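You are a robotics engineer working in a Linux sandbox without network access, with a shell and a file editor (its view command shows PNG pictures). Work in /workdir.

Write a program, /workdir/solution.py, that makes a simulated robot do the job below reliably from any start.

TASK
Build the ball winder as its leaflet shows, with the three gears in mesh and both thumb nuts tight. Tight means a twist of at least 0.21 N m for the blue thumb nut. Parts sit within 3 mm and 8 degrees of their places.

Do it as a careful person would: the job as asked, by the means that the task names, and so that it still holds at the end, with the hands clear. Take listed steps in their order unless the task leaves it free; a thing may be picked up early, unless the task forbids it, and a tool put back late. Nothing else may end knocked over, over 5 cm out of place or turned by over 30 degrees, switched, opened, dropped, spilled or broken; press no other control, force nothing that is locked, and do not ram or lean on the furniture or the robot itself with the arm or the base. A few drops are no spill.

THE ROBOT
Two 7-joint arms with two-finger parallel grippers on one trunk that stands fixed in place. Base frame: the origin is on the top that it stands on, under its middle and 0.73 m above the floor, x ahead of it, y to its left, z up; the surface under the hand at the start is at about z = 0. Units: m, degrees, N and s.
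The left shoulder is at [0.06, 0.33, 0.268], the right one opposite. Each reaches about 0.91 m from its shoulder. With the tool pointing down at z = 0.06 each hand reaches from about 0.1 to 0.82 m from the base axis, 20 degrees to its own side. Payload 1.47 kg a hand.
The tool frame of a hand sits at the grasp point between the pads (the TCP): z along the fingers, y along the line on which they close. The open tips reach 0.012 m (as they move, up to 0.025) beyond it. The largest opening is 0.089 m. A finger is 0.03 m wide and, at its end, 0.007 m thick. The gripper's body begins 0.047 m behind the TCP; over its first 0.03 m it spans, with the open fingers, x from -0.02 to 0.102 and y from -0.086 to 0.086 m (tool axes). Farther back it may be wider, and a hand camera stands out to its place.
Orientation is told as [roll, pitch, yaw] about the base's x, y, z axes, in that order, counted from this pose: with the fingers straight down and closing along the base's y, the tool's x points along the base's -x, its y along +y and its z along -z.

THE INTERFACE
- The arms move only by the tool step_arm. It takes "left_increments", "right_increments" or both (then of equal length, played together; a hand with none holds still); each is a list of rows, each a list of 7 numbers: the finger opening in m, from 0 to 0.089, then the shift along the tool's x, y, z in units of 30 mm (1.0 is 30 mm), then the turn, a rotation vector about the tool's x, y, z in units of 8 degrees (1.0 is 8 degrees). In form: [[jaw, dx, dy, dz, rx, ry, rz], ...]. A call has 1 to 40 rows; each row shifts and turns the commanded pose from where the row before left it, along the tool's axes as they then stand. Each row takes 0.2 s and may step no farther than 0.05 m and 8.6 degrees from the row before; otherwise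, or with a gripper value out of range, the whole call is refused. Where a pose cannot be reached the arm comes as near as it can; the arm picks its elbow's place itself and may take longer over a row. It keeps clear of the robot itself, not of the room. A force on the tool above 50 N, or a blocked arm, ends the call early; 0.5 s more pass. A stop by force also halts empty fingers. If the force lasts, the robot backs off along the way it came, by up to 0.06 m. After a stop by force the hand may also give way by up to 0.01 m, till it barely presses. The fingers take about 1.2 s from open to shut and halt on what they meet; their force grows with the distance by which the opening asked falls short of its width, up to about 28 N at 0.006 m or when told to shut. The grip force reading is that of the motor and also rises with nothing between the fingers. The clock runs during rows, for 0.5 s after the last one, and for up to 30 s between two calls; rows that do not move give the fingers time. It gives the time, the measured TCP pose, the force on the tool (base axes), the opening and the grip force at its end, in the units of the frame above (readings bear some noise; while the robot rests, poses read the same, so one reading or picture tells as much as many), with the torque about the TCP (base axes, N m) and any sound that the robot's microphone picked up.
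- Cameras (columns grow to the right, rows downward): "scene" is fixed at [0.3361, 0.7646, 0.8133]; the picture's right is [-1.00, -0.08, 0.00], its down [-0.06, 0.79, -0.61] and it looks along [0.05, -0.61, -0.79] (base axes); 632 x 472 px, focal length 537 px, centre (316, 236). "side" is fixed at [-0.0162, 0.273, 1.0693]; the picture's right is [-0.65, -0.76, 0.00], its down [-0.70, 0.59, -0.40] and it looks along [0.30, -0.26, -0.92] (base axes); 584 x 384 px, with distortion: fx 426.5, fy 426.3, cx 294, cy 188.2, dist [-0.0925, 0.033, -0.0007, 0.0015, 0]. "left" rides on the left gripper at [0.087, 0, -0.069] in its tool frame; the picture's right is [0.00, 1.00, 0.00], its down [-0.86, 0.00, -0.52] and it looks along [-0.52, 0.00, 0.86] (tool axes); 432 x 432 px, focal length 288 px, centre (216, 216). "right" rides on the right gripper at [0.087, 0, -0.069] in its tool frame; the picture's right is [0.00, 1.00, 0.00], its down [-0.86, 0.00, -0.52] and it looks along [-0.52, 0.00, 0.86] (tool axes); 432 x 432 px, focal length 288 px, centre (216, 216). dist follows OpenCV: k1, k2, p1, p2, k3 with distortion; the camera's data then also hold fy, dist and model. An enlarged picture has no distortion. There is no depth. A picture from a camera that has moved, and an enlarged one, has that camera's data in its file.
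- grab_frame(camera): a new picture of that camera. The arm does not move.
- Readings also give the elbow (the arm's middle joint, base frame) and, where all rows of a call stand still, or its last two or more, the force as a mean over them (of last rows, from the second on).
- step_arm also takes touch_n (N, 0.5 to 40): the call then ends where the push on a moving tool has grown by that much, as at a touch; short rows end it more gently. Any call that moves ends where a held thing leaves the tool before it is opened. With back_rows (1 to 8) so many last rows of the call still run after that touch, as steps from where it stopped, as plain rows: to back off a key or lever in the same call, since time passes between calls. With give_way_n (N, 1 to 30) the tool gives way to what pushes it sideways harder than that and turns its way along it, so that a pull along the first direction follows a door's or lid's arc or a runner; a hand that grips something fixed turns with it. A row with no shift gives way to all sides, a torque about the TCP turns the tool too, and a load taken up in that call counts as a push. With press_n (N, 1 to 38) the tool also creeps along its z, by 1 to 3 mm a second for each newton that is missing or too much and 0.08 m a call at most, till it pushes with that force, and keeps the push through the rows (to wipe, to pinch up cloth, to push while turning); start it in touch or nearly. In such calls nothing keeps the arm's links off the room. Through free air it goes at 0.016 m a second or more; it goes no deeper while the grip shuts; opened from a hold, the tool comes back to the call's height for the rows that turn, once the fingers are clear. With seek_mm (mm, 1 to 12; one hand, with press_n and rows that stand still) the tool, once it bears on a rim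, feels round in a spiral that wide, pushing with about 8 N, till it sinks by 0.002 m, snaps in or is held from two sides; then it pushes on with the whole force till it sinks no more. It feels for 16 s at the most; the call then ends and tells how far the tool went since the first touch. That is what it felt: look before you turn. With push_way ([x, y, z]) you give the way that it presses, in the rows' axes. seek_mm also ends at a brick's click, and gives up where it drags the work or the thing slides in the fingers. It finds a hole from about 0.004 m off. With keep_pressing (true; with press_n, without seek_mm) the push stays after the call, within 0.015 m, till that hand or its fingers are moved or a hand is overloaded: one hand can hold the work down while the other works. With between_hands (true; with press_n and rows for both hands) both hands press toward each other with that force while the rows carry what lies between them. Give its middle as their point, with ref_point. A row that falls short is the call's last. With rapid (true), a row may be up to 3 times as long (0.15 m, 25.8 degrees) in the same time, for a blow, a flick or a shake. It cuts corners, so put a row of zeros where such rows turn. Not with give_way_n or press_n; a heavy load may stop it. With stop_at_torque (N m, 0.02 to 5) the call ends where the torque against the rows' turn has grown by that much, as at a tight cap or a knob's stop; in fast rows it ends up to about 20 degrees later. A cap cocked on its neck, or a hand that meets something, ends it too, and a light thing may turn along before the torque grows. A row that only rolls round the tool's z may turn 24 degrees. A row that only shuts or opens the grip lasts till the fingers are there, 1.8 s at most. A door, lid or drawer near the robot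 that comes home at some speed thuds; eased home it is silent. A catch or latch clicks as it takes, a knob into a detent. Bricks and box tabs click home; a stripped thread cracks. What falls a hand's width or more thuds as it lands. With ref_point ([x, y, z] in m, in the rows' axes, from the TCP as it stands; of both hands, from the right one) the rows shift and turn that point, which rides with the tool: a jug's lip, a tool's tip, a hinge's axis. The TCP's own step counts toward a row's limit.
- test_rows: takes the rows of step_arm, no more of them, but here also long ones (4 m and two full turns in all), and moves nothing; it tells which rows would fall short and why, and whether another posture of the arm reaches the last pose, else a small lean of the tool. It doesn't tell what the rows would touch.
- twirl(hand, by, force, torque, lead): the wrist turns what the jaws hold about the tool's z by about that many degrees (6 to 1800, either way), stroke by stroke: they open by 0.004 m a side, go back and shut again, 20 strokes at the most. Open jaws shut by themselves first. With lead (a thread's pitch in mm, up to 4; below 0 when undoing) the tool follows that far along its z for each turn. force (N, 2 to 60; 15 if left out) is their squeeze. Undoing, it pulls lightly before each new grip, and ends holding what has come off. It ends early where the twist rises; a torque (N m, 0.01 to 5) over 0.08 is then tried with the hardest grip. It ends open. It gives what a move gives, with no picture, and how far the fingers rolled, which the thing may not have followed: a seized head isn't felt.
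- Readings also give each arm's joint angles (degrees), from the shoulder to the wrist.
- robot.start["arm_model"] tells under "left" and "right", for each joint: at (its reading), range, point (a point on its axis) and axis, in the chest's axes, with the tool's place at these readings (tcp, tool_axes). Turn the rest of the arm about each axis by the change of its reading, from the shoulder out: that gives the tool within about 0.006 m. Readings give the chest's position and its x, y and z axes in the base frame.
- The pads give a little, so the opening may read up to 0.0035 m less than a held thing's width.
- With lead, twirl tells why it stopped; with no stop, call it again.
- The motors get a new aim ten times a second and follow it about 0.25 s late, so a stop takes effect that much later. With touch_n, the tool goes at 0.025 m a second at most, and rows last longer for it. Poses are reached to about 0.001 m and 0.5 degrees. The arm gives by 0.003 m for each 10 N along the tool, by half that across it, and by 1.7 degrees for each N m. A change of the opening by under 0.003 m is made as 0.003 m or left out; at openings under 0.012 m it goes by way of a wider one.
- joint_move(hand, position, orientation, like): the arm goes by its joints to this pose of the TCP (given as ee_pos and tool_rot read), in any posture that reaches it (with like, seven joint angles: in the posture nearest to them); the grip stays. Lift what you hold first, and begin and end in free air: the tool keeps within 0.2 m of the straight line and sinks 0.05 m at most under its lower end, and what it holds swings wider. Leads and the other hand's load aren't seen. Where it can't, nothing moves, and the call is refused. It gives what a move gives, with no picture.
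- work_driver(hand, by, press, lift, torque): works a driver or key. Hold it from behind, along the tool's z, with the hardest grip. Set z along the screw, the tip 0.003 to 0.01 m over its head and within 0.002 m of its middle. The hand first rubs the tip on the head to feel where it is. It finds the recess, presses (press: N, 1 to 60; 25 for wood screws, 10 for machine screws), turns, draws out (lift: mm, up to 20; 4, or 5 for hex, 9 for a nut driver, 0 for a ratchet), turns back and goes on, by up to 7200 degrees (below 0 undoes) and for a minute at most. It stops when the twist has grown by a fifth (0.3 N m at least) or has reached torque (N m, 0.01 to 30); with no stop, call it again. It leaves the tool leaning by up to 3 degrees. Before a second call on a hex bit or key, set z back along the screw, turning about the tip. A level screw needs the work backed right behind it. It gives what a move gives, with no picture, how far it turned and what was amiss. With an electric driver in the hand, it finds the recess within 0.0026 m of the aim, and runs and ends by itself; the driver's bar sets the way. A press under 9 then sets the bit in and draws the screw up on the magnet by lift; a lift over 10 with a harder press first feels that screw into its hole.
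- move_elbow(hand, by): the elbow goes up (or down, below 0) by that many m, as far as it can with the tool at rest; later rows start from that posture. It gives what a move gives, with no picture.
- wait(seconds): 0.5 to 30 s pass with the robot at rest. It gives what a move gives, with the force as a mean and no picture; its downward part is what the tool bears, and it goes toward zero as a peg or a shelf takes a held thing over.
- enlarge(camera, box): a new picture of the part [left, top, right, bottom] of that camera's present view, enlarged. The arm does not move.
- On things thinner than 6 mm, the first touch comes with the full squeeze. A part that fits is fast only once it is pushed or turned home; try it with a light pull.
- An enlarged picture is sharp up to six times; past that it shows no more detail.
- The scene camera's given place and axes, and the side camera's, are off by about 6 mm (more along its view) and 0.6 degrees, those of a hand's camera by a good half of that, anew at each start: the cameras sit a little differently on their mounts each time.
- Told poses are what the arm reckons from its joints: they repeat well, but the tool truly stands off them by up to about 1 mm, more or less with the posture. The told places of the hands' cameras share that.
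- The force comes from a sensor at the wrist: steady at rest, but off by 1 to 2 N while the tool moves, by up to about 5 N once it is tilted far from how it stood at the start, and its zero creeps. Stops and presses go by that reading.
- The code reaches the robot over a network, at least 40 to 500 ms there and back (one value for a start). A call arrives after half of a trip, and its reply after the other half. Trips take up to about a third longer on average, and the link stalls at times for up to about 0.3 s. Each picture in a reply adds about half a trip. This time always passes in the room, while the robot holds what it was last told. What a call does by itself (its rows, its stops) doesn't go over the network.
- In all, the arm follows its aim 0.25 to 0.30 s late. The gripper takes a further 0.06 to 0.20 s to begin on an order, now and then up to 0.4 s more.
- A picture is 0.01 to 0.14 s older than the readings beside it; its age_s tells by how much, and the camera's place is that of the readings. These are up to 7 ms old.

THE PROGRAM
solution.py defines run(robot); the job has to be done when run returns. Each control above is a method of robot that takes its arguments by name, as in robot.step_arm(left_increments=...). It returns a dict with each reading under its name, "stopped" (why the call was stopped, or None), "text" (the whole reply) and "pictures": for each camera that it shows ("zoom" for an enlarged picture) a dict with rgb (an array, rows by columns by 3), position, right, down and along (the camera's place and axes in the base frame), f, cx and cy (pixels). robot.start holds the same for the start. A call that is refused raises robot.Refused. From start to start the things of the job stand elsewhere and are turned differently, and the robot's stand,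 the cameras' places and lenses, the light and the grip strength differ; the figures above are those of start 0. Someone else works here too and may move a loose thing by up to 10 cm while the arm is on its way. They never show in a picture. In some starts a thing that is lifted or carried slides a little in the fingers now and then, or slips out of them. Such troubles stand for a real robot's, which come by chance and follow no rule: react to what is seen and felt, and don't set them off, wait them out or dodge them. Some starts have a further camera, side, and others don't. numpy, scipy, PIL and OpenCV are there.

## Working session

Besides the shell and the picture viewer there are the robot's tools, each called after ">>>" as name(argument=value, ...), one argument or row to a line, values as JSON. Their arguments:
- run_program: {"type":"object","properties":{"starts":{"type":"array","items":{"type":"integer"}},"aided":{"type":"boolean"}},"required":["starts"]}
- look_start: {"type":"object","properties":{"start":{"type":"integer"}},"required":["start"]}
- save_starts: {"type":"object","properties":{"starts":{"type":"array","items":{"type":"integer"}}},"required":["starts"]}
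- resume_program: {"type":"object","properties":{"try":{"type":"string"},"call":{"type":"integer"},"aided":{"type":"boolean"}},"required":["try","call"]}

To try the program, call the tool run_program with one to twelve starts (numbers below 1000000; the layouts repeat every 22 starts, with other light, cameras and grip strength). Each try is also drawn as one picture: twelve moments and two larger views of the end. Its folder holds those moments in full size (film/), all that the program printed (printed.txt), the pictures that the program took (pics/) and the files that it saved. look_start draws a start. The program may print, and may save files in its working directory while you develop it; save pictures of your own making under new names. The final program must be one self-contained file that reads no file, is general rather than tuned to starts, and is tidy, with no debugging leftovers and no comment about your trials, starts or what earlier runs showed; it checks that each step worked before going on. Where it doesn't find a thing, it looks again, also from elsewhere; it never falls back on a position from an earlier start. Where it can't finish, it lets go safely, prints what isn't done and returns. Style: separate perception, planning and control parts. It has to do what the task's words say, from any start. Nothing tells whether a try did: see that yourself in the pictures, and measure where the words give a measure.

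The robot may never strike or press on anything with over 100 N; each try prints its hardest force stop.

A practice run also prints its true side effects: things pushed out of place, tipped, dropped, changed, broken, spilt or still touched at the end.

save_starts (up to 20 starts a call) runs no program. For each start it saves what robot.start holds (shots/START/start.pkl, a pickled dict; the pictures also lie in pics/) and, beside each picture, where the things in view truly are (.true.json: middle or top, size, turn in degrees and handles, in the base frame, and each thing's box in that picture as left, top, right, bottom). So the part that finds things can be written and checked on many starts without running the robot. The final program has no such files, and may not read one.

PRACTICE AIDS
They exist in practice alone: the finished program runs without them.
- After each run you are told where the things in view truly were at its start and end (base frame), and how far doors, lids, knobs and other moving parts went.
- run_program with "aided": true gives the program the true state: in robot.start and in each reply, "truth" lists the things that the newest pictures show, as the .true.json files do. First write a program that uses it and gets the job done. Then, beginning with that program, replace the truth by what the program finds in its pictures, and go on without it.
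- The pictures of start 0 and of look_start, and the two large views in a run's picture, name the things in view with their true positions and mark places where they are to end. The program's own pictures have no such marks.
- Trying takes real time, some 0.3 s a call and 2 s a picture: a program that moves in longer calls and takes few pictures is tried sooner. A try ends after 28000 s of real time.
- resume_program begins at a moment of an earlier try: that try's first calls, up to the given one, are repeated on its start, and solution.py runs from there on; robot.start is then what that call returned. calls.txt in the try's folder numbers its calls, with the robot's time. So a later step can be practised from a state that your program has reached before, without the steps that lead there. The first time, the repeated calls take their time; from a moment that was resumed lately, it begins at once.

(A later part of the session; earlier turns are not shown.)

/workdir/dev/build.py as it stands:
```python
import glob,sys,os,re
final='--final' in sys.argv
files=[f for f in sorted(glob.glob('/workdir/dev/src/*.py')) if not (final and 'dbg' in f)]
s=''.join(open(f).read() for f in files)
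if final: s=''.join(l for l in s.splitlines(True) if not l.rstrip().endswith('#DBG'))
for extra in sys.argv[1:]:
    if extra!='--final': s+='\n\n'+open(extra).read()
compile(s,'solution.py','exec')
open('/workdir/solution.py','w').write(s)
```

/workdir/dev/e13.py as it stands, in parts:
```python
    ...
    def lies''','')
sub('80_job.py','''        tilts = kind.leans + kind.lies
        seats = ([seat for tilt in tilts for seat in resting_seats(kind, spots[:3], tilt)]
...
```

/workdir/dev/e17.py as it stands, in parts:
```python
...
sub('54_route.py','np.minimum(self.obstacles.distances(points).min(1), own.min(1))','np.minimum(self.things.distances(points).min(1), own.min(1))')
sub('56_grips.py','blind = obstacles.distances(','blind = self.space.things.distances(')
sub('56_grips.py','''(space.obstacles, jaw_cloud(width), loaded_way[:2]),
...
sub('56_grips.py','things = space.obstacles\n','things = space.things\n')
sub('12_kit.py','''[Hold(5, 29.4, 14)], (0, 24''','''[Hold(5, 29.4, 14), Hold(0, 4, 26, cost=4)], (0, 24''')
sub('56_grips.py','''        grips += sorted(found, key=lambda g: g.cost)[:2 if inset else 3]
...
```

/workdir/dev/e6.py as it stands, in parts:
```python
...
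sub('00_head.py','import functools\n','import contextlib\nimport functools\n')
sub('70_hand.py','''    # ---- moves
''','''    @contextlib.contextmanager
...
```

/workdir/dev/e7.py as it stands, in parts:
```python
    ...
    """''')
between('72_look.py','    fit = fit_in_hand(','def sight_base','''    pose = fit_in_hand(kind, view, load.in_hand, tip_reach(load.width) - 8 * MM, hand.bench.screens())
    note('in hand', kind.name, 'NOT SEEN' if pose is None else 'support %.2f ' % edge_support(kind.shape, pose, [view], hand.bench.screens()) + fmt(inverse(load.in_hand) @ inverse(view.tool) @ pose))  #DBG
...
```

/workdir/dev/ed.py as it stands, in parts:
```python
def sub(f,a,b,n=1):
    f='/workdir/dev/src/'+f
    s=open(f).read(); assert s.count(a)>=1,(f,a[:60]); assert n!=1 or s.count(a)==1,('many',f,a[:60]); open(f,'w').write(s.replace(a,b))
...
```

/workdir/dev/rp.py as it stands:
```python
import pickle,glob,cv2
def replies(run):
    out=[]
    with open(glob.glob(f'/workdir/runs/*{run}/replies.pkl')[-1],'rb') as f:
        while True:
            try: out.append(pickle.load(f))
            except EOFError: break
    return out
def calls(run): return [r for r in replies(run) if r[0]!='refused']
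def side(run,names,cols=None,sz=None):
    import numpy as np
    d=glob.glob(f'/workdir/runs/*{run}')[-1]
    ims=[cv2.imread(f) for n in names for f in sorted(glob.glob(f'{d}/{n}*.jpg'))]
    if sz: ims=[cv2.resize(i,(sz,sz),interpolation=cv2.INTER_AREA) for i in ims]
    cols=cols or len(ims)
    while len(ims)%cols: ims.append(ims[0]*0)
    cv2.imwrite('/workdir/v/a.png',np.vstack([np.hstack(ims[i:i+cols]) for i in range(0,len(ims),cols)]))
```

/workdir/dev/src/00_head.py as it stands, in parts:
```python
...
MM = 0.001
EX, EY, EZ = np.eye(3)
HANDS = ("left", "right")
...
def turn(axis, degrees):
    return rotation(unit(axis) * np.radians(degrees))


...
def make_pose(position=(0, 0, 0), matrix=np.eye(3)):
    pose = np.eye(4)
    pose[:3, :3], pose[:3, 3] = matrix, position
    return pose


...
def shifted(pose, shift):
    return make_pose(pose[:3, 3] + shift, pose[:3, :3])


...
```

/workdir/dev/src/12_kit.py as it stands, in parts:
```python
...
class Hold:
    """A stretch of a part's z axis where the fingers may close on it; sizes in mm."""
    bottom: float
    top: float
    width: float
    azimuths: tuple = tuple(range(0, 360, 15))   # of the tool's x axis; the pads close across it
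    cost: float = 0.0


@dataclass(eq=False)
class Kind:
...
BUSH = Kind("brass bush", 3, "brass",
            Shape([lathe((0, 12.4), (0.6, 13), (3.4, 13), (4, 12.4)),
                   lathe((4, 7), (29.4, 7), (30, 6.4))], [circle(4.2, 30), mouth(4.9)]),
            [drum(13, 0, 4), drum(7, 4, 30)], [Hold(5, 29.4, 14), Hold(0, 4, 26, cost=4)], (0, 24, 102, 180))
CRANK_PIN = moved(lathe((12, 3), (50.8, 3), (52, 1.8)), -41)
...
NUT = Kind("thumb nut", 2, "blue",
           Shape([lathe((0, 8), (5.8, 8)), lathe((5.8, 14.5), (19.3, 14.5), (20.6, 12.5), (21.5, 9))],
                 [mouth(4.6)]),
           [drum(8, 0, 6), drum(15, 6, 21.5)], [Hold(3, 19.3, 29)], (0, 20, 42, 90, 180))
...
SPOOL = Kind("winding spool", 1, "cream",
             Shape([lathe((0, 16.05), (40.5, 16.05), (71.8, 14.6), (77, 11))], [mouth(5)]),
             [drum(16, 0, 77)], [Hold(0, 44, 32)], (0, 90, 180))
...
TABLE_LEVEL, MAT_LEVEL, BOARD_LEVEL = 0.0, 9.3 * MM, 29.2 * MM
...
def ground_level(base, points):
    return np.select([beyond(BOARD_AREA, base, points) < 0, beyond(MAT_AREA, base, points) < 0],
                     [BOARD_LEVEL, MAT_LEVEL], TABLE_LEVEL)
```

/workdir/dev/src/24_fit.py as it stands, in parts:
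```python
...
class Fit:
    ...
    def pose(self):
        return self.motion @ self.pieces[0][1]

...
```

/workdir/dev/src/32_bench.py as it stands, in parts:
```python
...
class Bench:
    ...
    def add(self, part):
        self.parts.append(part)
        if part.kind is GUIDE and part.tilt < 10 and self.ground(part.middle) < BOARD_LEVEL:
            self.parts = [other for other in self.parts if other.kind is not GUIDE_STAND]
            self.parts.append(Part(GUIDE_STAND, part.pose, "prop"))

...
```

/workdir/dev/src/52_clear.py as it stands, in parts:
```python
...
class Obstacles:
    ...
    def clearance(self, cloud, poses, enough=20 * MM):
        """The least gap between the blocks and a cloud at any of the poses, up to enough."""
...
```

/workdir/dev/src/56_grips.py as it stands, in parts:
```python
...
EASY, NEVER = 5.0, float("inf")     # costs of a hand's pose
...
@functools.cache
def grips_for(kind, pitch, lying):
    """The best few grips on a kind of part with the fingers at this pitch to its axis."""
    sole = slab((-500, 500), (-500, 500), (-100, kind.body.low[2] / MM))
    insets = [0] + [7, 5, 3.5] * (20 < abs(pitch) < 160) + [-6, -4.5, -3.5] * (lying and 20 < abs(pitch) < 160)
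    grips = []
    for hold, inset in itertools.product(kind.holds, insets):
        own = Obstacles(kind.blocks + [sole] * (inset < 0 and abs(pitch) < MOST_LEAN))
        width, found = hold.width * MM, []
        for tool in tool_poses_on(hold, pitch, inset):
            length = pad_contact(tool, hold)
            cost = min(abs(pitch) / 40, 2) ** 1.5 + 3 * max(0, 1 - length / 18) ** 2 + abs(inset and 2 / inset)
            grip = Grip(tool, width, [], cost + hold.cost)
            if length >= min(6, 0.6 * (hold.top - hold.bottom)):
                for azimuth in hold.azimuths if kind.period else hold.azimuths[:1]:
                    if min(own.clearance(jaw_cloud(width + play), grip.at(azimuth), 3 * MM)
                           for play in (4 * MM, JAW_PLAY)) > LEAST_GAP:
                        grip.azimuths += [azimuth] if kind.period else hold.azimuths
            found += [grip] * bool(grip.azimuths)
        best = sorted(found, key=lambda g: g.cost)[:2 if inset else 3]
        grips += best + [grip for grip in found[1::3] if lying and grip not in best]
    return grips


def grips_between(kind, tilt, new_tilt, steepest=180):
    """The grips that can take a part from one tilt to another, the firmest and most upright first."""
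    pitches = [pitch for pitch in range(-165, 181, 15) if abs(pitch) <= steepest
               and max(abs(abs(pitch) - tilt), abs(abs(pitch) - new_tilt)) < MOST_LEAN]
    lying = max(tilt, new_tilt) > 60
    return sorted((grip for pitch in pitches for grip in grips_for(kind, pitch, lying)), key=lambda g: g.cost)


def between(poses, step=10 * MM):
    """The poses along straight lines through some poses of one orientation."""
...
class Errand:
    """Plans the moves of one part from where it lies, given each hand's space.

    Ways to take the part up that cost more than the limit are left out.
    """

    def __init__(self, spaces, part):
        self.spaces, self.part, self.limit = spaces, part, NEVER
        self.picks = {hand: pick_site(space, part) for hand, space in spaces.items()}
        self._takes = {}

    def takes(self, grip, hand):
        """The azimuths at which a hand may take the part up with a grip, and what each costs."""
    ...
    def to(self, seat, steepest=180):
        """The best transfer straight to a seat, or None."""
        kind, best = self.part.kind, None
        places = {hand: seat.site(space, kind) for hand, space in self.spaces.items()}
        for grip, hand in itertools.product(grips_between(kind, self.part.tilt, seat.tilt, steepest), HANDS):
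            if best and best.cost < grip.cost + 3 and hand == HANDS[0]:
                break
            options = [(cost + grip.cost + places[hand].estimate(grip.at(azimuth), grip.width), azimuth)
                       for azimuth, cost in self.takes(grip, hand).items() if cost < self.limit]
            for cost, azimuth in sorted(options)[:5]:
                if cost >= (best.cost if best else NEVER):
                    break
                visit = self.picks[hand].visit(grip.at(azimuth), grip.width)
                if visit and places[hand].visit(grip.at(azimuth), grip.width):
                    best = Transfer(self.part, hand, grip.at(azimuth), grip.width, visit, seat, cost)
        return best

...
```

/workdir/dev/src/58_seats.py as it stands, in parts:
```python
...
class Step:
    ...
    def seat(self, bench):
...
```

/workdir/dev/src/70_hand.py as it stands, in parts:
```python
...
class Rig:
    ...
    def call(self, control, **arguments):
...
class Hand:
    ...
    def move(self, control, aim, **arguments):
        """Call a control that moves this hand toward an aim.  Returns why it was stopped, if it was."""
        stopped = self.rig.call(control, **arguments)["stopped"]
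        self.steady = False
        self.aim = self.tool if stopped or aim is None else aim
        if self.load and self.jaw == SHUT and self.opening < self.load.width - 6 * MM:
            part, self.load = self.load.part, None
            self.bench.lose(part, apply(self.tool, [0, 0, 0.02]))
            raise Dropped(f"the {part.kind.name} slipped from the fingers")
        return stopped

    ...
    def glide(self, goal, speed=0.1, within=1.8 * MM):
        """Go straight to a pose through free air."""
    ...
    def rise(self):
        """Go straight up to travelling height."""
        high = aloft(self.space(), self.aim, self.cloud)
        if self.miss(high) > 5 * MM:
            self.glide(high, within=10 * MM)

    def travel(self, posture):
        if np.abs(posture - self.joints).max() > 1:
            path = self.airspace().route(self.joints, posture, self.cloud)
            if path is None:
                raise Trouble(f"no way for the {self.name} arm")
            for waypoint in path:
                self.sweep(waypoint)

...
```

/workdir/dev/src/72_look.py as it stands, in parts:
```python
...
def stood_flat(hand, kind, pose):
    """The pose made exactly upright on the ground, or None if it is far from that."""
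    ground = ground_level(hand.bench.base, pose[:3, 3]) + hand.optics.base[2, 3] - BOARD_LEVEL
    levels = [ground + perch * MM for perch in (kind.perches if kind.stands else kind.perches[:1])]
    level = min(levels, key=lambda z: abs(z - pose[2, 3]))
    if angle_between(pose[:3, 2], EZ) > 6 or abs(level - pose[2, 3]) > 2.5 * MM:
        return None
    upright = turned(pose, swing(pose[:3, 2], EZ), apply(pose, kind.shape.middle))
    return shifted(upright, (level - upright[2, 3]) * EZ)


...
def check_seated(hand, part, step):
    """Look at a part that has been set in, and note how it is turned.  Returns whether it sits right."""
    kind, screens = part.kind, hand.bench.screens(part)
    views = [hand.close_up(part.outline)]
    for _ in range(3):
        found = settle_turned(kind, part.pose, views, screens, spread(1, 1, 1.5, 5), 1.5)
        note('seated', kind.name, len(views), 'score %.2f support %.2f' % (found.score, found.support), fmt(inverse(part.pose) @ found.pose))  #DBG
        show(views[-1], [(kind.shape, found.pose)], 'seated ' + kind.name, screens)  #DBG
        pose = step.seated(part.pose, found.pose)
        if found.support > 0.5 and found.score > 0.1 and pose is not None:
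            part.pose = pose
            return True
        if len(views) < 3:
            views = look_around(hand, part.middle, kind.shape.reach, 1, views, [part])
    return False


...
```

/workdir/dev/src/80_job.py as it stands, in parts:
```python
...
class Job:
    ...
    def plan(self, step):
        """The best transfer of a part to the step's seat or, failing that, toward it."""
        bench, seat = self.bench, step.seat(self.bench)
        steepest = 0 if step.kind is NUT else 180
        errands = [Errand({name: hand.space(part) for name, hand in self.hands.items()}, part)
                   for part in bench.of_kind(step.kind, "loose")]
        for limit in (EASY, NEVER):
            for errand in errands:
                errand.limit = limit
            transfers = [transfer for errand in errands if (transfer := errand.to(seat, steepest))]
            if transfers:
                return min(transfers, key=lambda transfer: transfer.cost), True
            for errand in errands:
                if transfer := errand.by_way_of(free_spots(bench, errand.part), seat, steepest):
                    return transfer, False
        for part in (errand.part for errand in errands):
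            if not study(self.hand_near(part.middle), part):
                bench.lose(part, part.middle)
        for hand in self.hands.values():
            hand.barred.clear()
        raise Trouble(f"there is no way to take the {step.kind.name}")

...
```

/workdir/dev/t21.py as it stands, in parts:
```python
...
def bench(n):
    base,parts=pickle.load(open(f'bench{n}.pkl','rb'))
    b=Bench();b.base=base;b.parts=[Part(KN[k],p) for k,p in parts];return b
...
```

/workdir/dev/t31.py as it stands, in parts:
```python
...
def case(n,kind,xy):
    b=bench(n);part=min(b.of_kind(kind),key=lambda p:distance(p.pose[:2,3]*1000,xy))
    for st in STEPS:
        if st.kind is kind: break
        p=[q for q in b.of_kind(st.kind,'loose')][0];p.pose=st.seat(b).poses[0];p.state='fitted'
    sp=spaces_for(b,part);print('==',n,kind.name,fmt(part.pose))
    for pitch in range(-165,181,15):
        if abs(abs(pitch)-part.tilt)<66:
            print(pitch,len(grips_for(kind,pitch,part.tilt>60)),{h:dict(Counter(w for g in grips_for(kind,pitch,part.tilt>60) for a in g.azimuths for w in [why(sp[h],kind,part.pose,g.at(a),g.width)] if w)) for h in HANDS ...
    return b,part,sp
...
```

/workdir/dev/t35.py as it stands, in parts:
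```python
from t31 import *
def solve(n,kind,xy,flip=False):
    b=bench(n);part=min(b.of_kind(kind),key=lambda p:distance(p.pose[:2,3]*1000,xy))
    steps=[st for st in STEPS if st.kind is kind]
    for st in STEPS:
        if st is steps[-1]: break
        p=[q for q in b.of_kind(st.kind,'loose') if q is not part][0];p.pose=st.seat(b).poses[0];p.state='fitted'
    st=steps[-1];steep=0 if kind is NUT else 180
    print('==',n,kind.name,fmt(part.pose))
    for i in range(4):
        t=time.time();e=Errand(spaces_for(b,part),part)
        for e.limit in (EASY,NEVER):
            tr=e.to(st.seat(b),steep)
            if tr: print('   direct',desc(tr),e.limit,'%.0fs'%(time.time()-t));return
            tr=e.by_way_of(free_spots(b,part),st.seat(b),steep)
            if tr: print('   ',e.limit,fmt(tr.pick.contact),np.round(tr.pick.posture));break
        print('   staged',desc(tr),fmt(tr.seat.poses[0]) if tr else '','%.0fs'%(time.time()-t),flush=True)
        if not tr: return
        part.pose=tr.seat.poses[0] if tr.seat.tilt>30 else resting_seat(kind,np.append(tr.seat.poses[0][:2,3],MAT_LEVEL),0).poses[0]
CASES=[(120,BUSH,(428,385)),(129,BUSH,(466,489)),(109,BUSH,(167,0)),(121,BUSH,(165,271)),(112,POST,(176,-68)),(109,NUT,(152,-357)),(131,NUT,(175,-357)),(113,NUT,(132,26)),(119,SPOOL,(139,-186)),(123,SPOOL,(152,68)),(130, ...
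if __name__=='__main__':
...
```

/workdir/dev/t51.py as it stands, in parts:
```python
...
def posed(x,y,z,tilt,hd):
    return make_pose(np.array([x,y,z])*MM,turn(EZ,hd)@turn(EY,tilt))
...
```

```bash
cd /workdir/dev; cat > t53.py <<'EOF'
import rp,glob,os
for d in sorted(glob.glob('/workdir/runs/02[678]_*')):
    run=os.path.basename(d)
    try: c=rp.calls(run)
    except Exception as e: continue
    L=[(i,r[0],str(v)[:110]) for i,r in enumerate(c) for k,v in r[2].items() if 'out of reach' in k]
    print(run,len(c),len(L),L[:3])
EOF
python3 t53.py | cut -c1-420; cd ../runs; for r in 028_start3 028_start6 028_start8 028_start9 028_start10; do echo == $r; grep -E "TROUBLE|RECOVER|MISS|REFUSED|UNSURE|NOT SEEN|search|gone|sought|pushed|STAGED|LIFT" $r/notes.txt | cut -c1-170; done
```

```text
026_start1 855 0 []
026_start10 121 0 []
026_start13 834 0 []
026_start14 121 0 []
026_start19 121 0 []
026_start2 116 0 []
026_start20 1060 0 []
026_start3 111 0 []
026_start6 803 0 []
026_start9 708 0 []
027_start10 526 0 []
027_start14 892 0 []
027_start19 926 0 []
027_start2 1013 0 []
027_start20 859 0 []
027_start3 435 0 []
027_start6 992 0 []
027_start9 486 0 []
028_start10 897 0 []
028_start11 414 5 [(215, 'step_arm', "row 6 (row 6: the arm would meet the robot's body; short by 0.004 m and 0.0 degrees)"), (256, 'step_arm', "row 2 (row 2: the arm would meet the robot's body; short by 0.004 m and 0.0 degrees)"), (310, 'step_arm', "row 6 (row 6: the arm would meet the robot's body; short by 0.004 m and 0.0 degrees)")]
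028_start21 805 47 [(623, 'step_arm', "row 8 (row 8: the arm would meet the robot's body; short by 0.004 m and 0.0 degrees)"), (661, 'step_arm', "row 7 (row 7: the arm would meet the robot's body; short by 0.003 m and 0.0 degrees)"), (714, 'step_arm', "row 2 (row 2: the arm would meet the robot's body; short by 0.005 m and 0.0 degrees)")]
028_start3 1028 0 []
028_start5 943 80 [(783, 'step_arm', 'row 2 (row 2: the arm would meet the other arm; short by 0.013 m and 0.0 degrees)'), (785, 'step_arm', 'row 1 (row 1: the arm would meet the other arm; short by 0.019 m and 0.0 degrees)'), (787, 'step_arm', 'row 1 (row 1: the arm would meet the other arm; short by 0.02 m and 0.0 degrees)')]
028_start6 766 0 []
028_start8 1006 0 []
028_start9 897 0 []
== 028_start3
#155 TROUBLE no way for the right arm
#155 TROUBLE no way for the right arm
#174 REFUSED joint_move it found no way there; nothing moved
#174 REFUSED joint_move it found no way there; nothing moved
#273 TROUBLE the crank gear does not sit right
#333 remeasure idler gear 2 score 0.33 0.00 support 0.52 0.02 (439.53 172.36 9.18) tilt 0.00@-31 yaw -1.6 -> (440.27 172.31 9.32) tilt 0.00@-21 yaw -0.9 UNSURE
#333 TROUBLE the idler gear does not lie as it did
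#338 gone idler gear (439.53 172.36 9.18) tilt 0.00@-31 yaw -1.6
#338 search idler gear
#392 sought (0.57 1.23 -1.12) tilt 0.54@-40 yaw 0.1 dF [-0.3  0.4  0.7] 
#468 sought (-0.69 0.65 -2.19) tilt 0.35@-168 yaw -0.0 dF [0.1 0.2 0.6] 
#507 sought (0.01 0.61 -1.90) tilt 0.13@173 yaw 0.7 dF [0.1 0.1 0.7] 
#514 plan thumb nut on the idler axle right STAGED cost 1.3 (3.08 -3.08 32.64) tilt 165.00@135 yaw -45.0
#589 sought (1.44 -0.16 7.14) tilt 0.56@30 yaw -0.7 dF [0.3 0.2 0.3] 
#601 plan thumb nut on the crank axle right STAGED cost 6.2 (-14.09 -3.78 30.78) tilt 120.00@15 yaw -165.0
#615 plan thumb nut on the crank axle right STAGED cost 6.2 (-14.09 -3.78 30.78) tilt 120.00@15 yaw -165.0
#630 TROUBLE there is no way to set the thumb nut down as it is held
#699 sought (1.41 -0.86 6.34) tilt 0.53@53 yaw -0.7 dF [0.1 0.4 0.6] 
#958 REFUSED joint_move it found no way there; nothing moved
#971 sought (0.03 0.05 -0.80) tilt 0.35@93 yaw 1.3 dF [-0.6 -0.7  0.8] 
#1009 sought (0.44 -2.18 -2.75) tilt 0.72@-134 yaw 0.3 dF [0.3 0.5 0.5] 
== 028_start6
#180 sought (0.17 -0.25 -0.25) tilt 0.47@158 yaw -0.9 dF [ 0.5 -0.2  1. ] 
#208 REFUSED joint_move it found no way there; nothing moved
#219 sought (0.11 0.53 -0.56) tilt 0.12@-131 yaw -1.0 dF [0.2 0.4 0.5] 
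#245 REFUSED joint_move it found no way there; nothing moved
#704 REFUSED joint_move it found no way there; nothing moved
#704 REFUSED joint_move it found no way there; nothing moved
#743 REFUSED joint_move it found no way there; nothing moved
== 028_start8
#188 sought (0.16 0.35 -0.69) tilt 0.50@-142 yaw -1.0 dF [0.1 0.4 0.9] 
#215 REFUSED joint_move it found no way there; nothing moved
#284 REFUSED joint_move it found no way there; nothing moved
#285 REFUSED joint_move it found no way there; nothing moved
#305 sought (-0.25 -0.39 -1.33) tilt 0.24@158 yaw -1.1 dF [ 0.  -0.1  1.3] 
#346 sought (0.30 0.27 -1.32) tilt 0.40@54 yaw -1.1 dF [-0.4 -0.2  0.6] 
#461 plan thumb nut on the crank axle right STAGED cost 4.1 (-1.13 0.00 34.01) tilt 150.00@0 yaw 180.0
#501 TROUBLE the thumb nut slipped from the fingers
#501 search thumb nut
#624 TROUBLE the spool head slipped from the fingers
#624 search spool head
#673 TROUBLE there is no way to set the spool head down as it is held
#727 REFUSED joint_move it found no way there; nothing moved
#728 REFUSED joint_move it found no way there; nothing moved
#820 TROUBLE the winding spool slipped from the fingers
#820 search winding spool
#902 REFUSED joint_move it found no way there; nothing moved
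#903 REFUSED joint_move it found no way there; nothing moved
#954 sought (-1.16 0.70 -0.09) tilt 0.96@-114 yaw -0.1 dF [-0.5 -0.7  0.9] 
#983 REFUSED joint_move it found no way there; nothing moved
== 028_start9
#181 sought (0.43 0.28 -0.94) tilt 0.44@127 yaw -1.4 dF [-0.1 -0.2  0.8] 
#215 REFUSED joint_move it found no way there; nothing moved
#314 sought (-0.31 -0.54 -1.56) tilt 0.10@48 yaw -0.0 dF [-0.5 -0.6  1.4] 
#340 REFUSED joint_move it found no way there; nothing moved
#341 REFUSED joint_move it found no way there; nothing moved
#362 sought (-0.18 -0.71 -1.62) tilt 0.12@77 yaw 0.4 dF [-0.4  0.1  0.8] 
#403 sought (0.48 -0.60 0.18) tilt 0.42@17 yaw -0.0 dF [-0.3  0.1  0.1] 
#437 REFUSED joint_move it found no way there; nothing moved
#451 sought (-0.18 -0.99 -2.22) tilt 0.01@57 yaw -0.1 dF [-0.1 -0.3  0.7] 
#530 sought (2.06 -1.34 5.22) tilt 0.93@34 yaw -1.3 dF [-0.2  0.   0.6] 
#677 plan winding spool left STAGED cost 4.1 (-19.96 -5.35 34.65) tilt 75.00@15 yaw 15.0
#843 sought (-0.20 -0.40 -0.25) tilt 0.53@67 yaw -0.0 dF [-0.1 -0.3  0.7] 
#886 sought (0.39 -0.75 -4.13) tilt 0.43@-2 yaw 0.2 dF [0.  0.  0.8] 
== 028_start10
#153 sought (0.27 0.21 -0.73) tilt 0.33@-93 yaw -1.0 dF [-0.5 -0.6  1.1] 
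#283 REFUSED joint_move it found no way there; nothing moved
#283 REFUSED joint_move it found no way there; nothing moved
#373 sought (-2.11 -0.45 -0.95) tilt 0.31@104 yaw 0.0 dF [0.  0.1 0.4] 
#447 sought (0.00 0.64 -1.81) tilt 0.10@68 yaw -0.1 dF [-0.3  0.  -0.3] 
#481 sought (0.26 1.21 6.14) tilt 0.62@109 yaw -0.5 dF [ 0.1 -0.3  0.2] 
#495 plan thumb nut on the crank axle left STAGED cost 1.2 (2.18 3.78 32.64) tilt 165.00@-120 yaw 60.0
#567 sought (0.23 -0.90 6.37) tilt 0.16@-3 yaw -0.4 dF [-0.3 -0.5  0.6] 
#636 REFUSED joint_move it found no way there; nothing moved
#637 REFUSED joint_move it found no way there; nothing moved
#813 sought (0.13 0.82 -2.11) tilt 0.36@-6 yaw -0.1 dF [ 0.1 -0.3  0.4] 
#837 TROUBLE the fingers did not close on the yarn guide
```

```bash
cd /workdir/runs; awk '{n=substr($1,2)+0} n>=150&&n<=175' 028_start3/notes.txt | cut -c1-200; echo; awk '{n=substr($1,2)+0} n>=232&&n<=322' 028_start3/notes.txt | cut -c1-200; echo; awk '{n=substr($1,2)+0} n>=822&&n<=870' 028_start10/notes.txt | cut -c1-220
```

```text
#153 seated brass bush 1 score 0.58 support 0.83 (0.04 -0.82 -0.84) tilt 0.12@-47 yaw 0.0
#153 ===== bush on the idler axle
#155 plan bush on the idler axle right direct cost 2.4 (-0.00 -4.37 34.69) tilt 165.00@90 yaw -90.0
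#155 TROUBLE no way for the right arm
#155 plan bush on the idler axle right direct cost 1.3 (-0.00 -4.37 34.69) tilt 165.00@90 yaw 90.0
#155 TROUBLE no way for the right arm
#155 plan bush on the idler axle left direct cost 2.5 (0.00 0.00 31.40) tilt 180.00@0 yaw 15.0
#157 POSTURE [-86. -55.  42. 132. -57.   7. 127.] [-80. -50.  40. 130. -68.  13. 135.]
#163 remeasure brass bush 1 score 0.53 0.61 support 0.67 0.81 (305.26 416.32 9.42) tilt 0.02@175 yaw 0.0 -> (305.09 416.11 7.86) tilt 0.00@27 yaw -0.0 OK
#166 remeasure brass bush 2 score 0.74 0.82 support 0.82 0.83 (305.09 416.11 7.86) tilt 0.00@27 yaw -0.0 -> (305.54 416.23 9.13) tilt 0.00@121 yaw 0.0 OK
#169 gripped brass bush True opening 13.6 of 14.0 (-0.15 -0.12 31.57) tilt 179.90@90 yaw 15.0 F [-0.3  0.   0.5]
#172 in hand brass bush support 0.82 (-0.24 0.25 -0.29) tilt 0.31@29 yaw -0.0
#174 REFUSED joint_move it found no way there; nothing moved
#174 REFUSED joint_move it found no way there; nothing moved

#235 remeasure crank gear 1 score 0.86 0.86 support 0.86 0.86 (275.42 227.42 9.48) tilt 0.20@-67 yaw 171.5 -> (275.01 226.62 9.56) tilt 0.00@22 yaw 171.7 OK
#238 remeasure crank gear 2 score 0.85 0.84 support 0.84 0.82 (275.01 226.62 9.56) tilt 0.00@22 yaw 171.7 -> (275.01 226.68 9.63) tilt 0.00@2 yaw 171.7 OK
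#241 gripped crank gear True opening 31.2 of 32.0 (-0.16 0.48 38.17) tilt 179.90@-0 yaw 30.1 F [-0.5 -1.   1.6]
#244 in hand crank gear support 0.86 (0.61 0.70 -0.36) tilt 0.06@-141 yaw -0.5
#253 sight support 0.80 [0.66 -0.11 0.31] sd [0.12 0.12 0.25]
#254 in hand crank gear support 0.79 (-0.15 -0.14 -0.21) tilt 0.09@130 yaw -5.8
#255 lined up (-0.03 0.03 45.02) tilt 0.05@26 yaw -0.1 F [ 0.  -0.1 -0.8]
#256 slid (-0.10 -0.14 -0.88) tilt 0.10@99 yaw -0.2 dF [0.  0.  0.5] 
#258 in hand crank gear support 0.78 (0.04 0.06 -0.04) tilt 0.18@-155 yaw -25.7
#258    left (-0.06 -0.18 -0.92) tilt 0.18@171 yaw -25.9
#258 off by 25.9
#259    swung [-0.1 -0.2  0.2] None
#264 seated crank gear 1 score 0.62 support 0.78 (-0.05 1.09 0.02) tilt 0.34@-144 yaw 26.0
#269 seated crank gear 2 score 0.71 support 0.77 (-0.08 1.35 -0.12) tilt 0.11@-130 yaw 26.0
#273 seated crank gear 3 score 0.74 support 0.77 (-0.11 1.24 -0.25) tilt 0.10@-165 yaw 26.0
#273 TROUBLE the crank gear does not sit right
#285 on seat crank gear score 0.69 support 0.75 (-0.81 1.48 -0.71) tilt 0.02@124 yaw 25.8
#288 plan crank gear right direct cost 0.5 (0.00 0.00 38.21) tilt 180.00@0 yaw 60.0
#291 POSTURE [ 84.   2. -26. 123.   1.  56.  61.] [ 70.   2. -12. 122.   0.  56.  62.]
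#295 remeasure crank gear 3 score 0.65 0.63 support 0.75 0.80 (306.27 62.57 32.73) tilt 0.02@92 yaw -63.8 -> (306.16 61.97 33.20) tilt 0.33@144 yaw -63.6 OK
#298 remeasure crank gear 4 score 0.68 0.77 support 0.75 0.78 (306.16 61.97 33.20) tilt 0.33@144 yaw -63.6 -> (305.98 62.16 33.34) tilt 0.19@156 yaw -63.6 OK
#301 gripped crank gear True opening 31.6 of 32.0 (0.18 -0.71 38.66) tilt 179.85@121 yaw 60.1 F [0.  0.2 0.4]
#304 in hand crank gear support 0.81 (-0.73 -0.61 -0.23) tilt 0.16@-1 yaw -0.0
#306 POSTURE [113.   1. -55. 122.   1.  58.  87.] [ 67.   0.  -9. 121.   0.  58.  87.]
#309 sight support 0.86 [0.65 -0.07 0.15] sd [0.08 0.12 0.23]
#310 in hand crank gear support 0.82 (0.00 -0.01 0.04) tilt 0.07@106 yaw -0.0
#311 lined up (0.46 -0.06 45.46) tilt 0.04@-137 yaw -0.2 F [ 0.1  0.1 -0.7]
#312 slid (-0.15 0.12 -0.44) tilt 0.04@-137 yaw -0.2 dF [0.1 0.1 0.8] 
#314 in hand crank gear support 0.79 (-0.01 0.00 -0.09) tilt 0.02@-173 yaw -0.0
#314    left (0.04 -0.07 -0.53) tilt 0.06@-150 yaw -0.2
#314 off by 0.2
#319 seated crank gear 1 score 0.62 support 0.79 (0.15 1.26 -0.22) tilt 0.34@-146 yaw -0.2
#319 ===== idler gear
#321 plan idler gear left direct cost 0.5 (0.00 0.00 38.38) tilt 180.00@0 yaw -165.0

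#830 remeasure yarn guide 1 score 0.67 0.67 support 0.80 0.80 (336.22 -440.05 11.40) tilt 0.20@-131 yaw 90.8 -> (335.09 -440.34 8.32) tilt 0.35@-91 yaw 90.5 OK
#833 remeasure yarn guide 2 score 0.58 0.58 support 0.67 0.77 (335.09 -440.34 8.32) tilt 0.35@-91 yaw 90.5 -> (335.35 -440.32 6.76) tilt 0.93@-98 yaw 91.1 OK
#835 gripped yarn guide False opening 21.6 of 12.0 (-16.27 0.45 46.57) tilt 150.11@-1 yaw -0.2 F [0.4 0.5 1.5]
#837 TROUBLE the fingers did not close on the yarn guide
#838 plan yarn guide right direct cost 7.0 (8.41 0.00 50.00) tilt 150.00@180 yaw 180.0
#856 study yarn guide 3 score 0.56 support 0.65 (335.35 -440.32 6.76) tilt 0.93@-98 yaw 91.1 -> (335.44 -439.96 9.97) tilt 0.14@-148 yaw 90.1
#856 plan yarn guide right direct cost 7.2 (8.41 0.00 50.00) tilt 150.00@180 yaw 180.0
#864 remeasure yarn guide 4 score 0.58 0.61 support 0.67 0.75 (335.44 -439.96 9.97) tilt 0.14@-148 yaw 90.1 -> (335.86 -439.35 11.56) tilt 0.02@-177 yaw 89.8 OK
#867 remeasure yarn guide 5 score 0.56 0.52 support 0.67 0.73 (335.86 -439.35 11.56) tilt 0.02@-177 yaw 89.8 -> (335.92 -439.18 11.30) tilt 0.02@-176 yaw 90.6 OK
#870 gripped yarn guide True opening 11.9 of 12.0 (-17.77 0.12 47.92) tilt 150.10@0 yaw 180.0 F [-0.1  0.4  0.2]
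```

```bash
cd /workdir/dev; cat > e18.py <<'EOF'
from ed import *
sub('56_grips.py','''        best = sorted(found, key=lambda g: g.cost)[:2 if inset else 3]
        grips += best + [grip for grip in found[1::3] if lying and grip not in best]
''','''        grips += sorted(found, key=lambda g: g.cost)[:None if fine else 2 if inset else 3]
''')
sub('56_grips.py','''def grips_for(kind, pitch, lying):
    """The best few grips on a kind of part with the fingers at this pitch to its axis."""''','''def grips_for(kind, pitch, lying, fine):
    """The best few grips on a kind of part with the fingers at this pitch to its axis; or, if fine, all."""''')
sub('56_grips.py','''[azimuth] if kind.period else hold.azimuths
''','''[azimuth] if kind.period else range(0, 360, 5 if fine else 15)
''')
sub('56_grips.py','def grips_between(kind, tilt, new_tilt, steepest=180):','def grips_between(kind, tilt, new_tilt, steepest, fine):')
sub('56_grips.py','''    lying = max(tilt, new_tilt) > 60
    return sorted((grip for pitch in pitches for grip in grips_for(kind, pitch, lying)), key=lambda g: g.cost)
''','''    grips = [grip for pitch in pitches for grip in grips_for(kind, pitch, max(tilt, new_tilt) > 60, fine)]
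    return sorted(grips, key=lambda grip: grip.cost)
''')
sub('56_grips.py','''    Ways to take the part up that cost more than the limit are left out.
''','''    Ways to take the part up that cost more than the limit are left out.  A fine search tries
    many more grips, for a part that is hemmed in.
''')
sub('56_grips.py','self.spaces, self.part, self.limit = spaces, part, NEVER','self.spaces, self.part, self.limit, self.fine = spaces, part, NEVER, False')
sub('56_grips.py','''        for grip, hand in itertools.product(grips_between(kind, self.part.tilt, seat.tilt, steepest), HANDS):
''','''        grips = grips_between(kind, self.part.tilt, seat.tilt, steepest, self.fine)
        for grip, hand in itertools.product(grips, HANDS):
''')
sub('80_job.py','''        for limit in (EASY, NEVER):
            for errand in errands:
                errand.limit = limit
''','''        for limit, fine in ((EASY, False), (NEVER, False), (NEVER, True)):
            for errand in errands:
                errand.limit, errand.fine = limit, fine
''')
sub('70_hand.py','''        stopped = self.rig.call(control, **arguments)["stopped"]
        self.steady = False
        self.aim = self.tool if stopped or aim is None else aim
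''','''        reply = self.rig.call(control, **arguments)
        stopped, self.steady = reply["stopped"], False
        self.aim = self.tool if stopped or aim is None or "out of reach" in reply["text"] else aim
''')
sub('70_hand.py','''    def travel(self, posture):
''','''    def step_aside(self):
        """Go a little way sideways, to where there is most room overhead, if the way there is clear."""
        space, cloud = self.space(), self.cloud
        goals = [shifted(self.aim, turn(EZ, angle) @ EX * 0.03) for angle in range(0, 360, 45)]
        goals = [goal for goal in goals if space.things.clearance(cloud, between([self.aim, goal])[1:]) > 2 * MM]
        if goals:
            self.glide(max(goals, key=lambda goal: space.obstacles.clearance(
                cloud, between([goal, shifted(goal, 0.1 * EZ)]), 0.06)), within=10 * MM)

    def travel(self, posture):
''')
sub('80_job.py','''            for _ in range(3):
                try:
                    hand.rise()
''','''            for attempt in range(4):
                try:
                    if attempt % 2:
                        hand.step_aside()
                    hand.rise()
''')
sub('72_look.py','''    ground = ground_level(hand.bench.base, pose[:3, 3]) + hand.optics.base[2, 3] - BOARD_LEVEL
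    levels = [ground + perch * MM for perch in (kind.perches if kind.stands else kind.perches[:1])]
''','''    around = pose[:3, 3] + 4 * MM * np.array([EX, -EX, EY, -EY])
    grounds = ground_level(hand.bench.base, around) + hand.optics.base[2, 3] - BOARD_LEVEL
    levels = np.add.outer(grounds, np.array(kind.perches if kind.stands else kind.perches[:1]) * MM).ravel()
''')
EOF
python3 e18.py; python3 - <<'EOF'
s=open('/workdir/dev/t35.py').read()
s=s.replace("for e.limit in (EASY,NEVER):","for e.limit,e.fine in ((EASY,False),(NEVER,False),(NEVER,True)):").replace("def solve(n,kind,xy,flip=False):","def posed(x,y,z,tilt,hd): return make_pose(np.array([x,y,z])*MM,turn(EZ,hd)@turn(EY,tilt))\ndef solve(n,kind,xy,pose=None):").replace("    st=steps[-1];","    if pose: part.pose=posed(*pose)\n    st=steps[-1];").replace("(130,SPOOL,(413,-363))]","(130,SPOOL,(413,-363)),(131,NUT,(175,-357),(177.2,-355.1,14.75,90.7,-176)),(131,NUT,(175,-357),(178,-354.2,13.4,90.9,-174)),(121,BUSH,(165,271),(165.8,271.7,13.1,102.4,168))]").replace("e.limit,fmt","e.limit,e.fine,'w %.0f'%(tr.width*1000),fmt")
open('/workdir/dev/t35.py','w').write(s)
EOF
sed -i 's/grips_for(kind,pitch,part.tilt>60)/grips_for(kind,pitch,part.tilt>60,False)/g' t31.py
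(python3 -u t35.py 13 5 > /tmp/a.txt 2>&1 & python3 -u t35.py 11 12 > /tmp/b.txt 2>&1; wait); cat /tmp/a.txt /tmp/b.txt
```

```text
== 121 brass bush (165.80 271.70 13.10) tilt 102.40@168 yaw -12.00
    5.0 False w 26 (168.59 277.08 35.79) tilt 144.98@-173 yaw -24.33 [  88.   48. -103.  145. -151.  -89.  113.]
   staged left cost 22.2 pitch 135 lean 35 (350.04 -199.49 22.72) tilt 102.00@0 yaw 180.00 19s
    5.0 False w 26 (360.14 -193.29 44.22) tilt 149.18@-151 yaw -4.29 [ 22.   4.   4. 118.  -2.  89.  27.]
   staged right cost 11.1 pitch 75 lean 31 (364.71 -194.85 25.13) tilt 18.00@-90 yaw -90.00 8s
   direct left cost 0.6 pitch 0 lean 0 5.0 1s
== 109 thumb nut (152.24 -356.91 13.72) tilt 88.20@3 yaw 1.27
    inf True w 29 (170.27 -363.84 35.56) tilt 156.29@127 yaw 7.73 [  62.   40. -119.  151. -152.  -79.   92.]
   staged right cost 16.6 pitch 75 lean 24 (341.17 -250.24 23.77) tilt 18.00@0 yaw 0.00 25s
   direct left cost 0.5 pitch 0 lean 0 5.0 2s
== 131 thumb nut (177.20 -355.10 14.75) tilt 90.70@-176 yaw 4.00
    inf True w 29 (171.30 -359.45 36.96) tilt 162.62@150 yaw 6.66 [  88.   38. -131.  151. -158.  -75.  112.]
   staged right cost 18.6 pitch 105 lean 17 (333.72 -249.65 23.80) tilt 90.00@0 yaw 0.00 59s
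    5.0 False w 29 (352.11 -249.65 40.07) tilt 165.00@-180 yaw -0.00 [56. 50.  5. 50.  9. 88. 58.]
   staged left cost 5.2 pitch 75 lean 15 (341.15 -249.65 23.77) tilt 18.00@0 yaw 0.00 11s
   direct left cost 0.5 pitch 0 lean 0 5.0 0s
== 131 thumb nut (178.00 -354.20 13.40) tilt 90.90@-174 yaw 6.00
    inf True w 29 (176.12 -354.40 37.96) tilt 150.90@-174 yaw 6.00 [  74.   65. -111.  148. -149.  -85.  102.]
   staged right cost 21.4 pitch 120 lean 29 (333.72 -249.65 23.80) tilt 90.00@0 yaw 0.00 32s
    5.0 False w 29 (352.11 -249.65 40.07) tilt 165.00@-180 yaw -0.00 [56. 50.  5. 50.  9. 88. 58.]
   staged left cost 5.2 pitch 75 lean 15 (341.15 -249.65 23.77) tilt 18.00@0 yaw 0.00 10s
   direct left cost 0.5 pitch 0 lean 0 5.0 0s
```

```bash
cd /workdir/dev; cat > e19.py <<'EOF'
from ed import *
sub('12_kit.py','''    cost: float = 0.0

''','''    cost: float = 0.0
    spare: bool = False     # whether it is only for when no other will do

''')
sub('12_kit.py','Hold(0, 4, 26, cost=4)]','Hold(0, 4, 26, spare=True)]')
sub('56_grips.py','itertools.product(kind.holds, insets):','itertools.product([hold for hold in kind.holds if fine or not hold.spare], insets):')
EOF
python3 e19.py; (python3 -u t35.py 13 3 0 1 > /tmp/a.txt 2>&1 & python3 -u t35.py 2 4 7 8 9 10 > /tmp/b.txt 2>&1; wait); cat /tmp/a.txt /tmp/b.txt
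```

```text
== 121 brass bush (165.80 271.70 13.10) tilt 102.40@168 yaw -12.00
    inf True w 26 (166.56 261.72 34.80) tilt 155.59@87 yaw -5.72 [ 161.   41. -123.  148. -168.  -69. -164.]
   staged left cost 14.3 pitch 105 lean 24 (354.34 -209.86 22.72) tilt 102.00@45 yaw -135.00 106s
   direct left cost 7.7 pitch 45 lean 57 5.0 2s
== 121 brass bush (164.84 271.74 12.06) tilt 100.79@167 yaw -18.28
    inf True w 26 (162.15 262.02 35.27) tilt 150.59@122 yaw -0.46 [ 61.  15.   9. 111.  33.  40.  50.]
   staged right cost 9.3 pitch 120 lean 29 (354.34 -209.86 22.72) tilt 102.00@45 yaw -135.00 55s
   direct left cost 7.7 pitch 45 lean 57 5.0 2s
== 120 brass bush (428.23 385.17 12.71) tilt 99.78@93 yaw -90.33
   direct left cost 5.8 pitch 60 lean 40 5.0 2s
== 129 brass bush (466.87 489.16 12.42) tilt 100.01@98 yaw -90.74
   direct left cost 5.8 pitch 60 lean 40 5.0 1s
== 109 brass bush (167.43 -0.24 12.24) tilt 100.53@178 yaw 0.12
    5.0 False w 14 (143.96 0.36 29.83) tilt 175.52@174 yaw -1.68 [-33.  53. 117. 142. -42.  74. 109.]
   staged left cost 4.1 pitch 105 lean 4 (329.82 -250.24 22.72) tilt 102.00@0 yaw 180.00 13s
   direct right cost 7.5 pitch 60 lean 42 5.0 1s
== 112 tension post (176.60 -68.24 9.27) tilt 90.96@177 yaw -1.50
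    5.0 False w 16 (138.86 -66.26 26.59) tilt 179.04@-2 yaw -3.00 [-28.  28. 112. 133. -30.  62.  99.]
   staged left cost 4.6 pitch 90 lean 1 (339.43 -200.65 17.30) tilt 90.00@0 yaw 0.00 6s
   direct right cost 4.2 pitch 45 lean 45 5.0 1s
== 113 thumb nut (131.92 26.51 7.38) tilt 43.21@179 yaw -179.99
    5.0 False w 29 (121.13 30.49 39.44) tilt 159.40@-140 yaw 7.45 [ 19.  -3.  53. 125.  13.  75.  57.]
   staged right cost 6.1 pitch 60 lean 21 (351.41 229.34 11.77) tilt 18.00@0 yaw 0.00 12s
   direct right cost 0.2 pitch 0 lean 0 5.0 2s
== 119 winding spool (139.78 -186.54 26.49) tilt 91.88@-177 yaw 1.33
   direct left cost 6.5 pitch 90 lean 15 5.0 14s
== 123 winding spool (152.77 68.49 14.82) tilt 89.12@176 yaw 178.15
   direct right cost 5.0 pitch 90 lean 1 5.0 3s
== 130 winding spool (413.81 -363.36 13.91) tilt 87.05@-94 yaw -92.22
   direct right cost 4.2 pitch 75 lean 12 5.0 3s
```

```bash
cd /workdir/dev; python3 build.py
```

```text
(no output)
```

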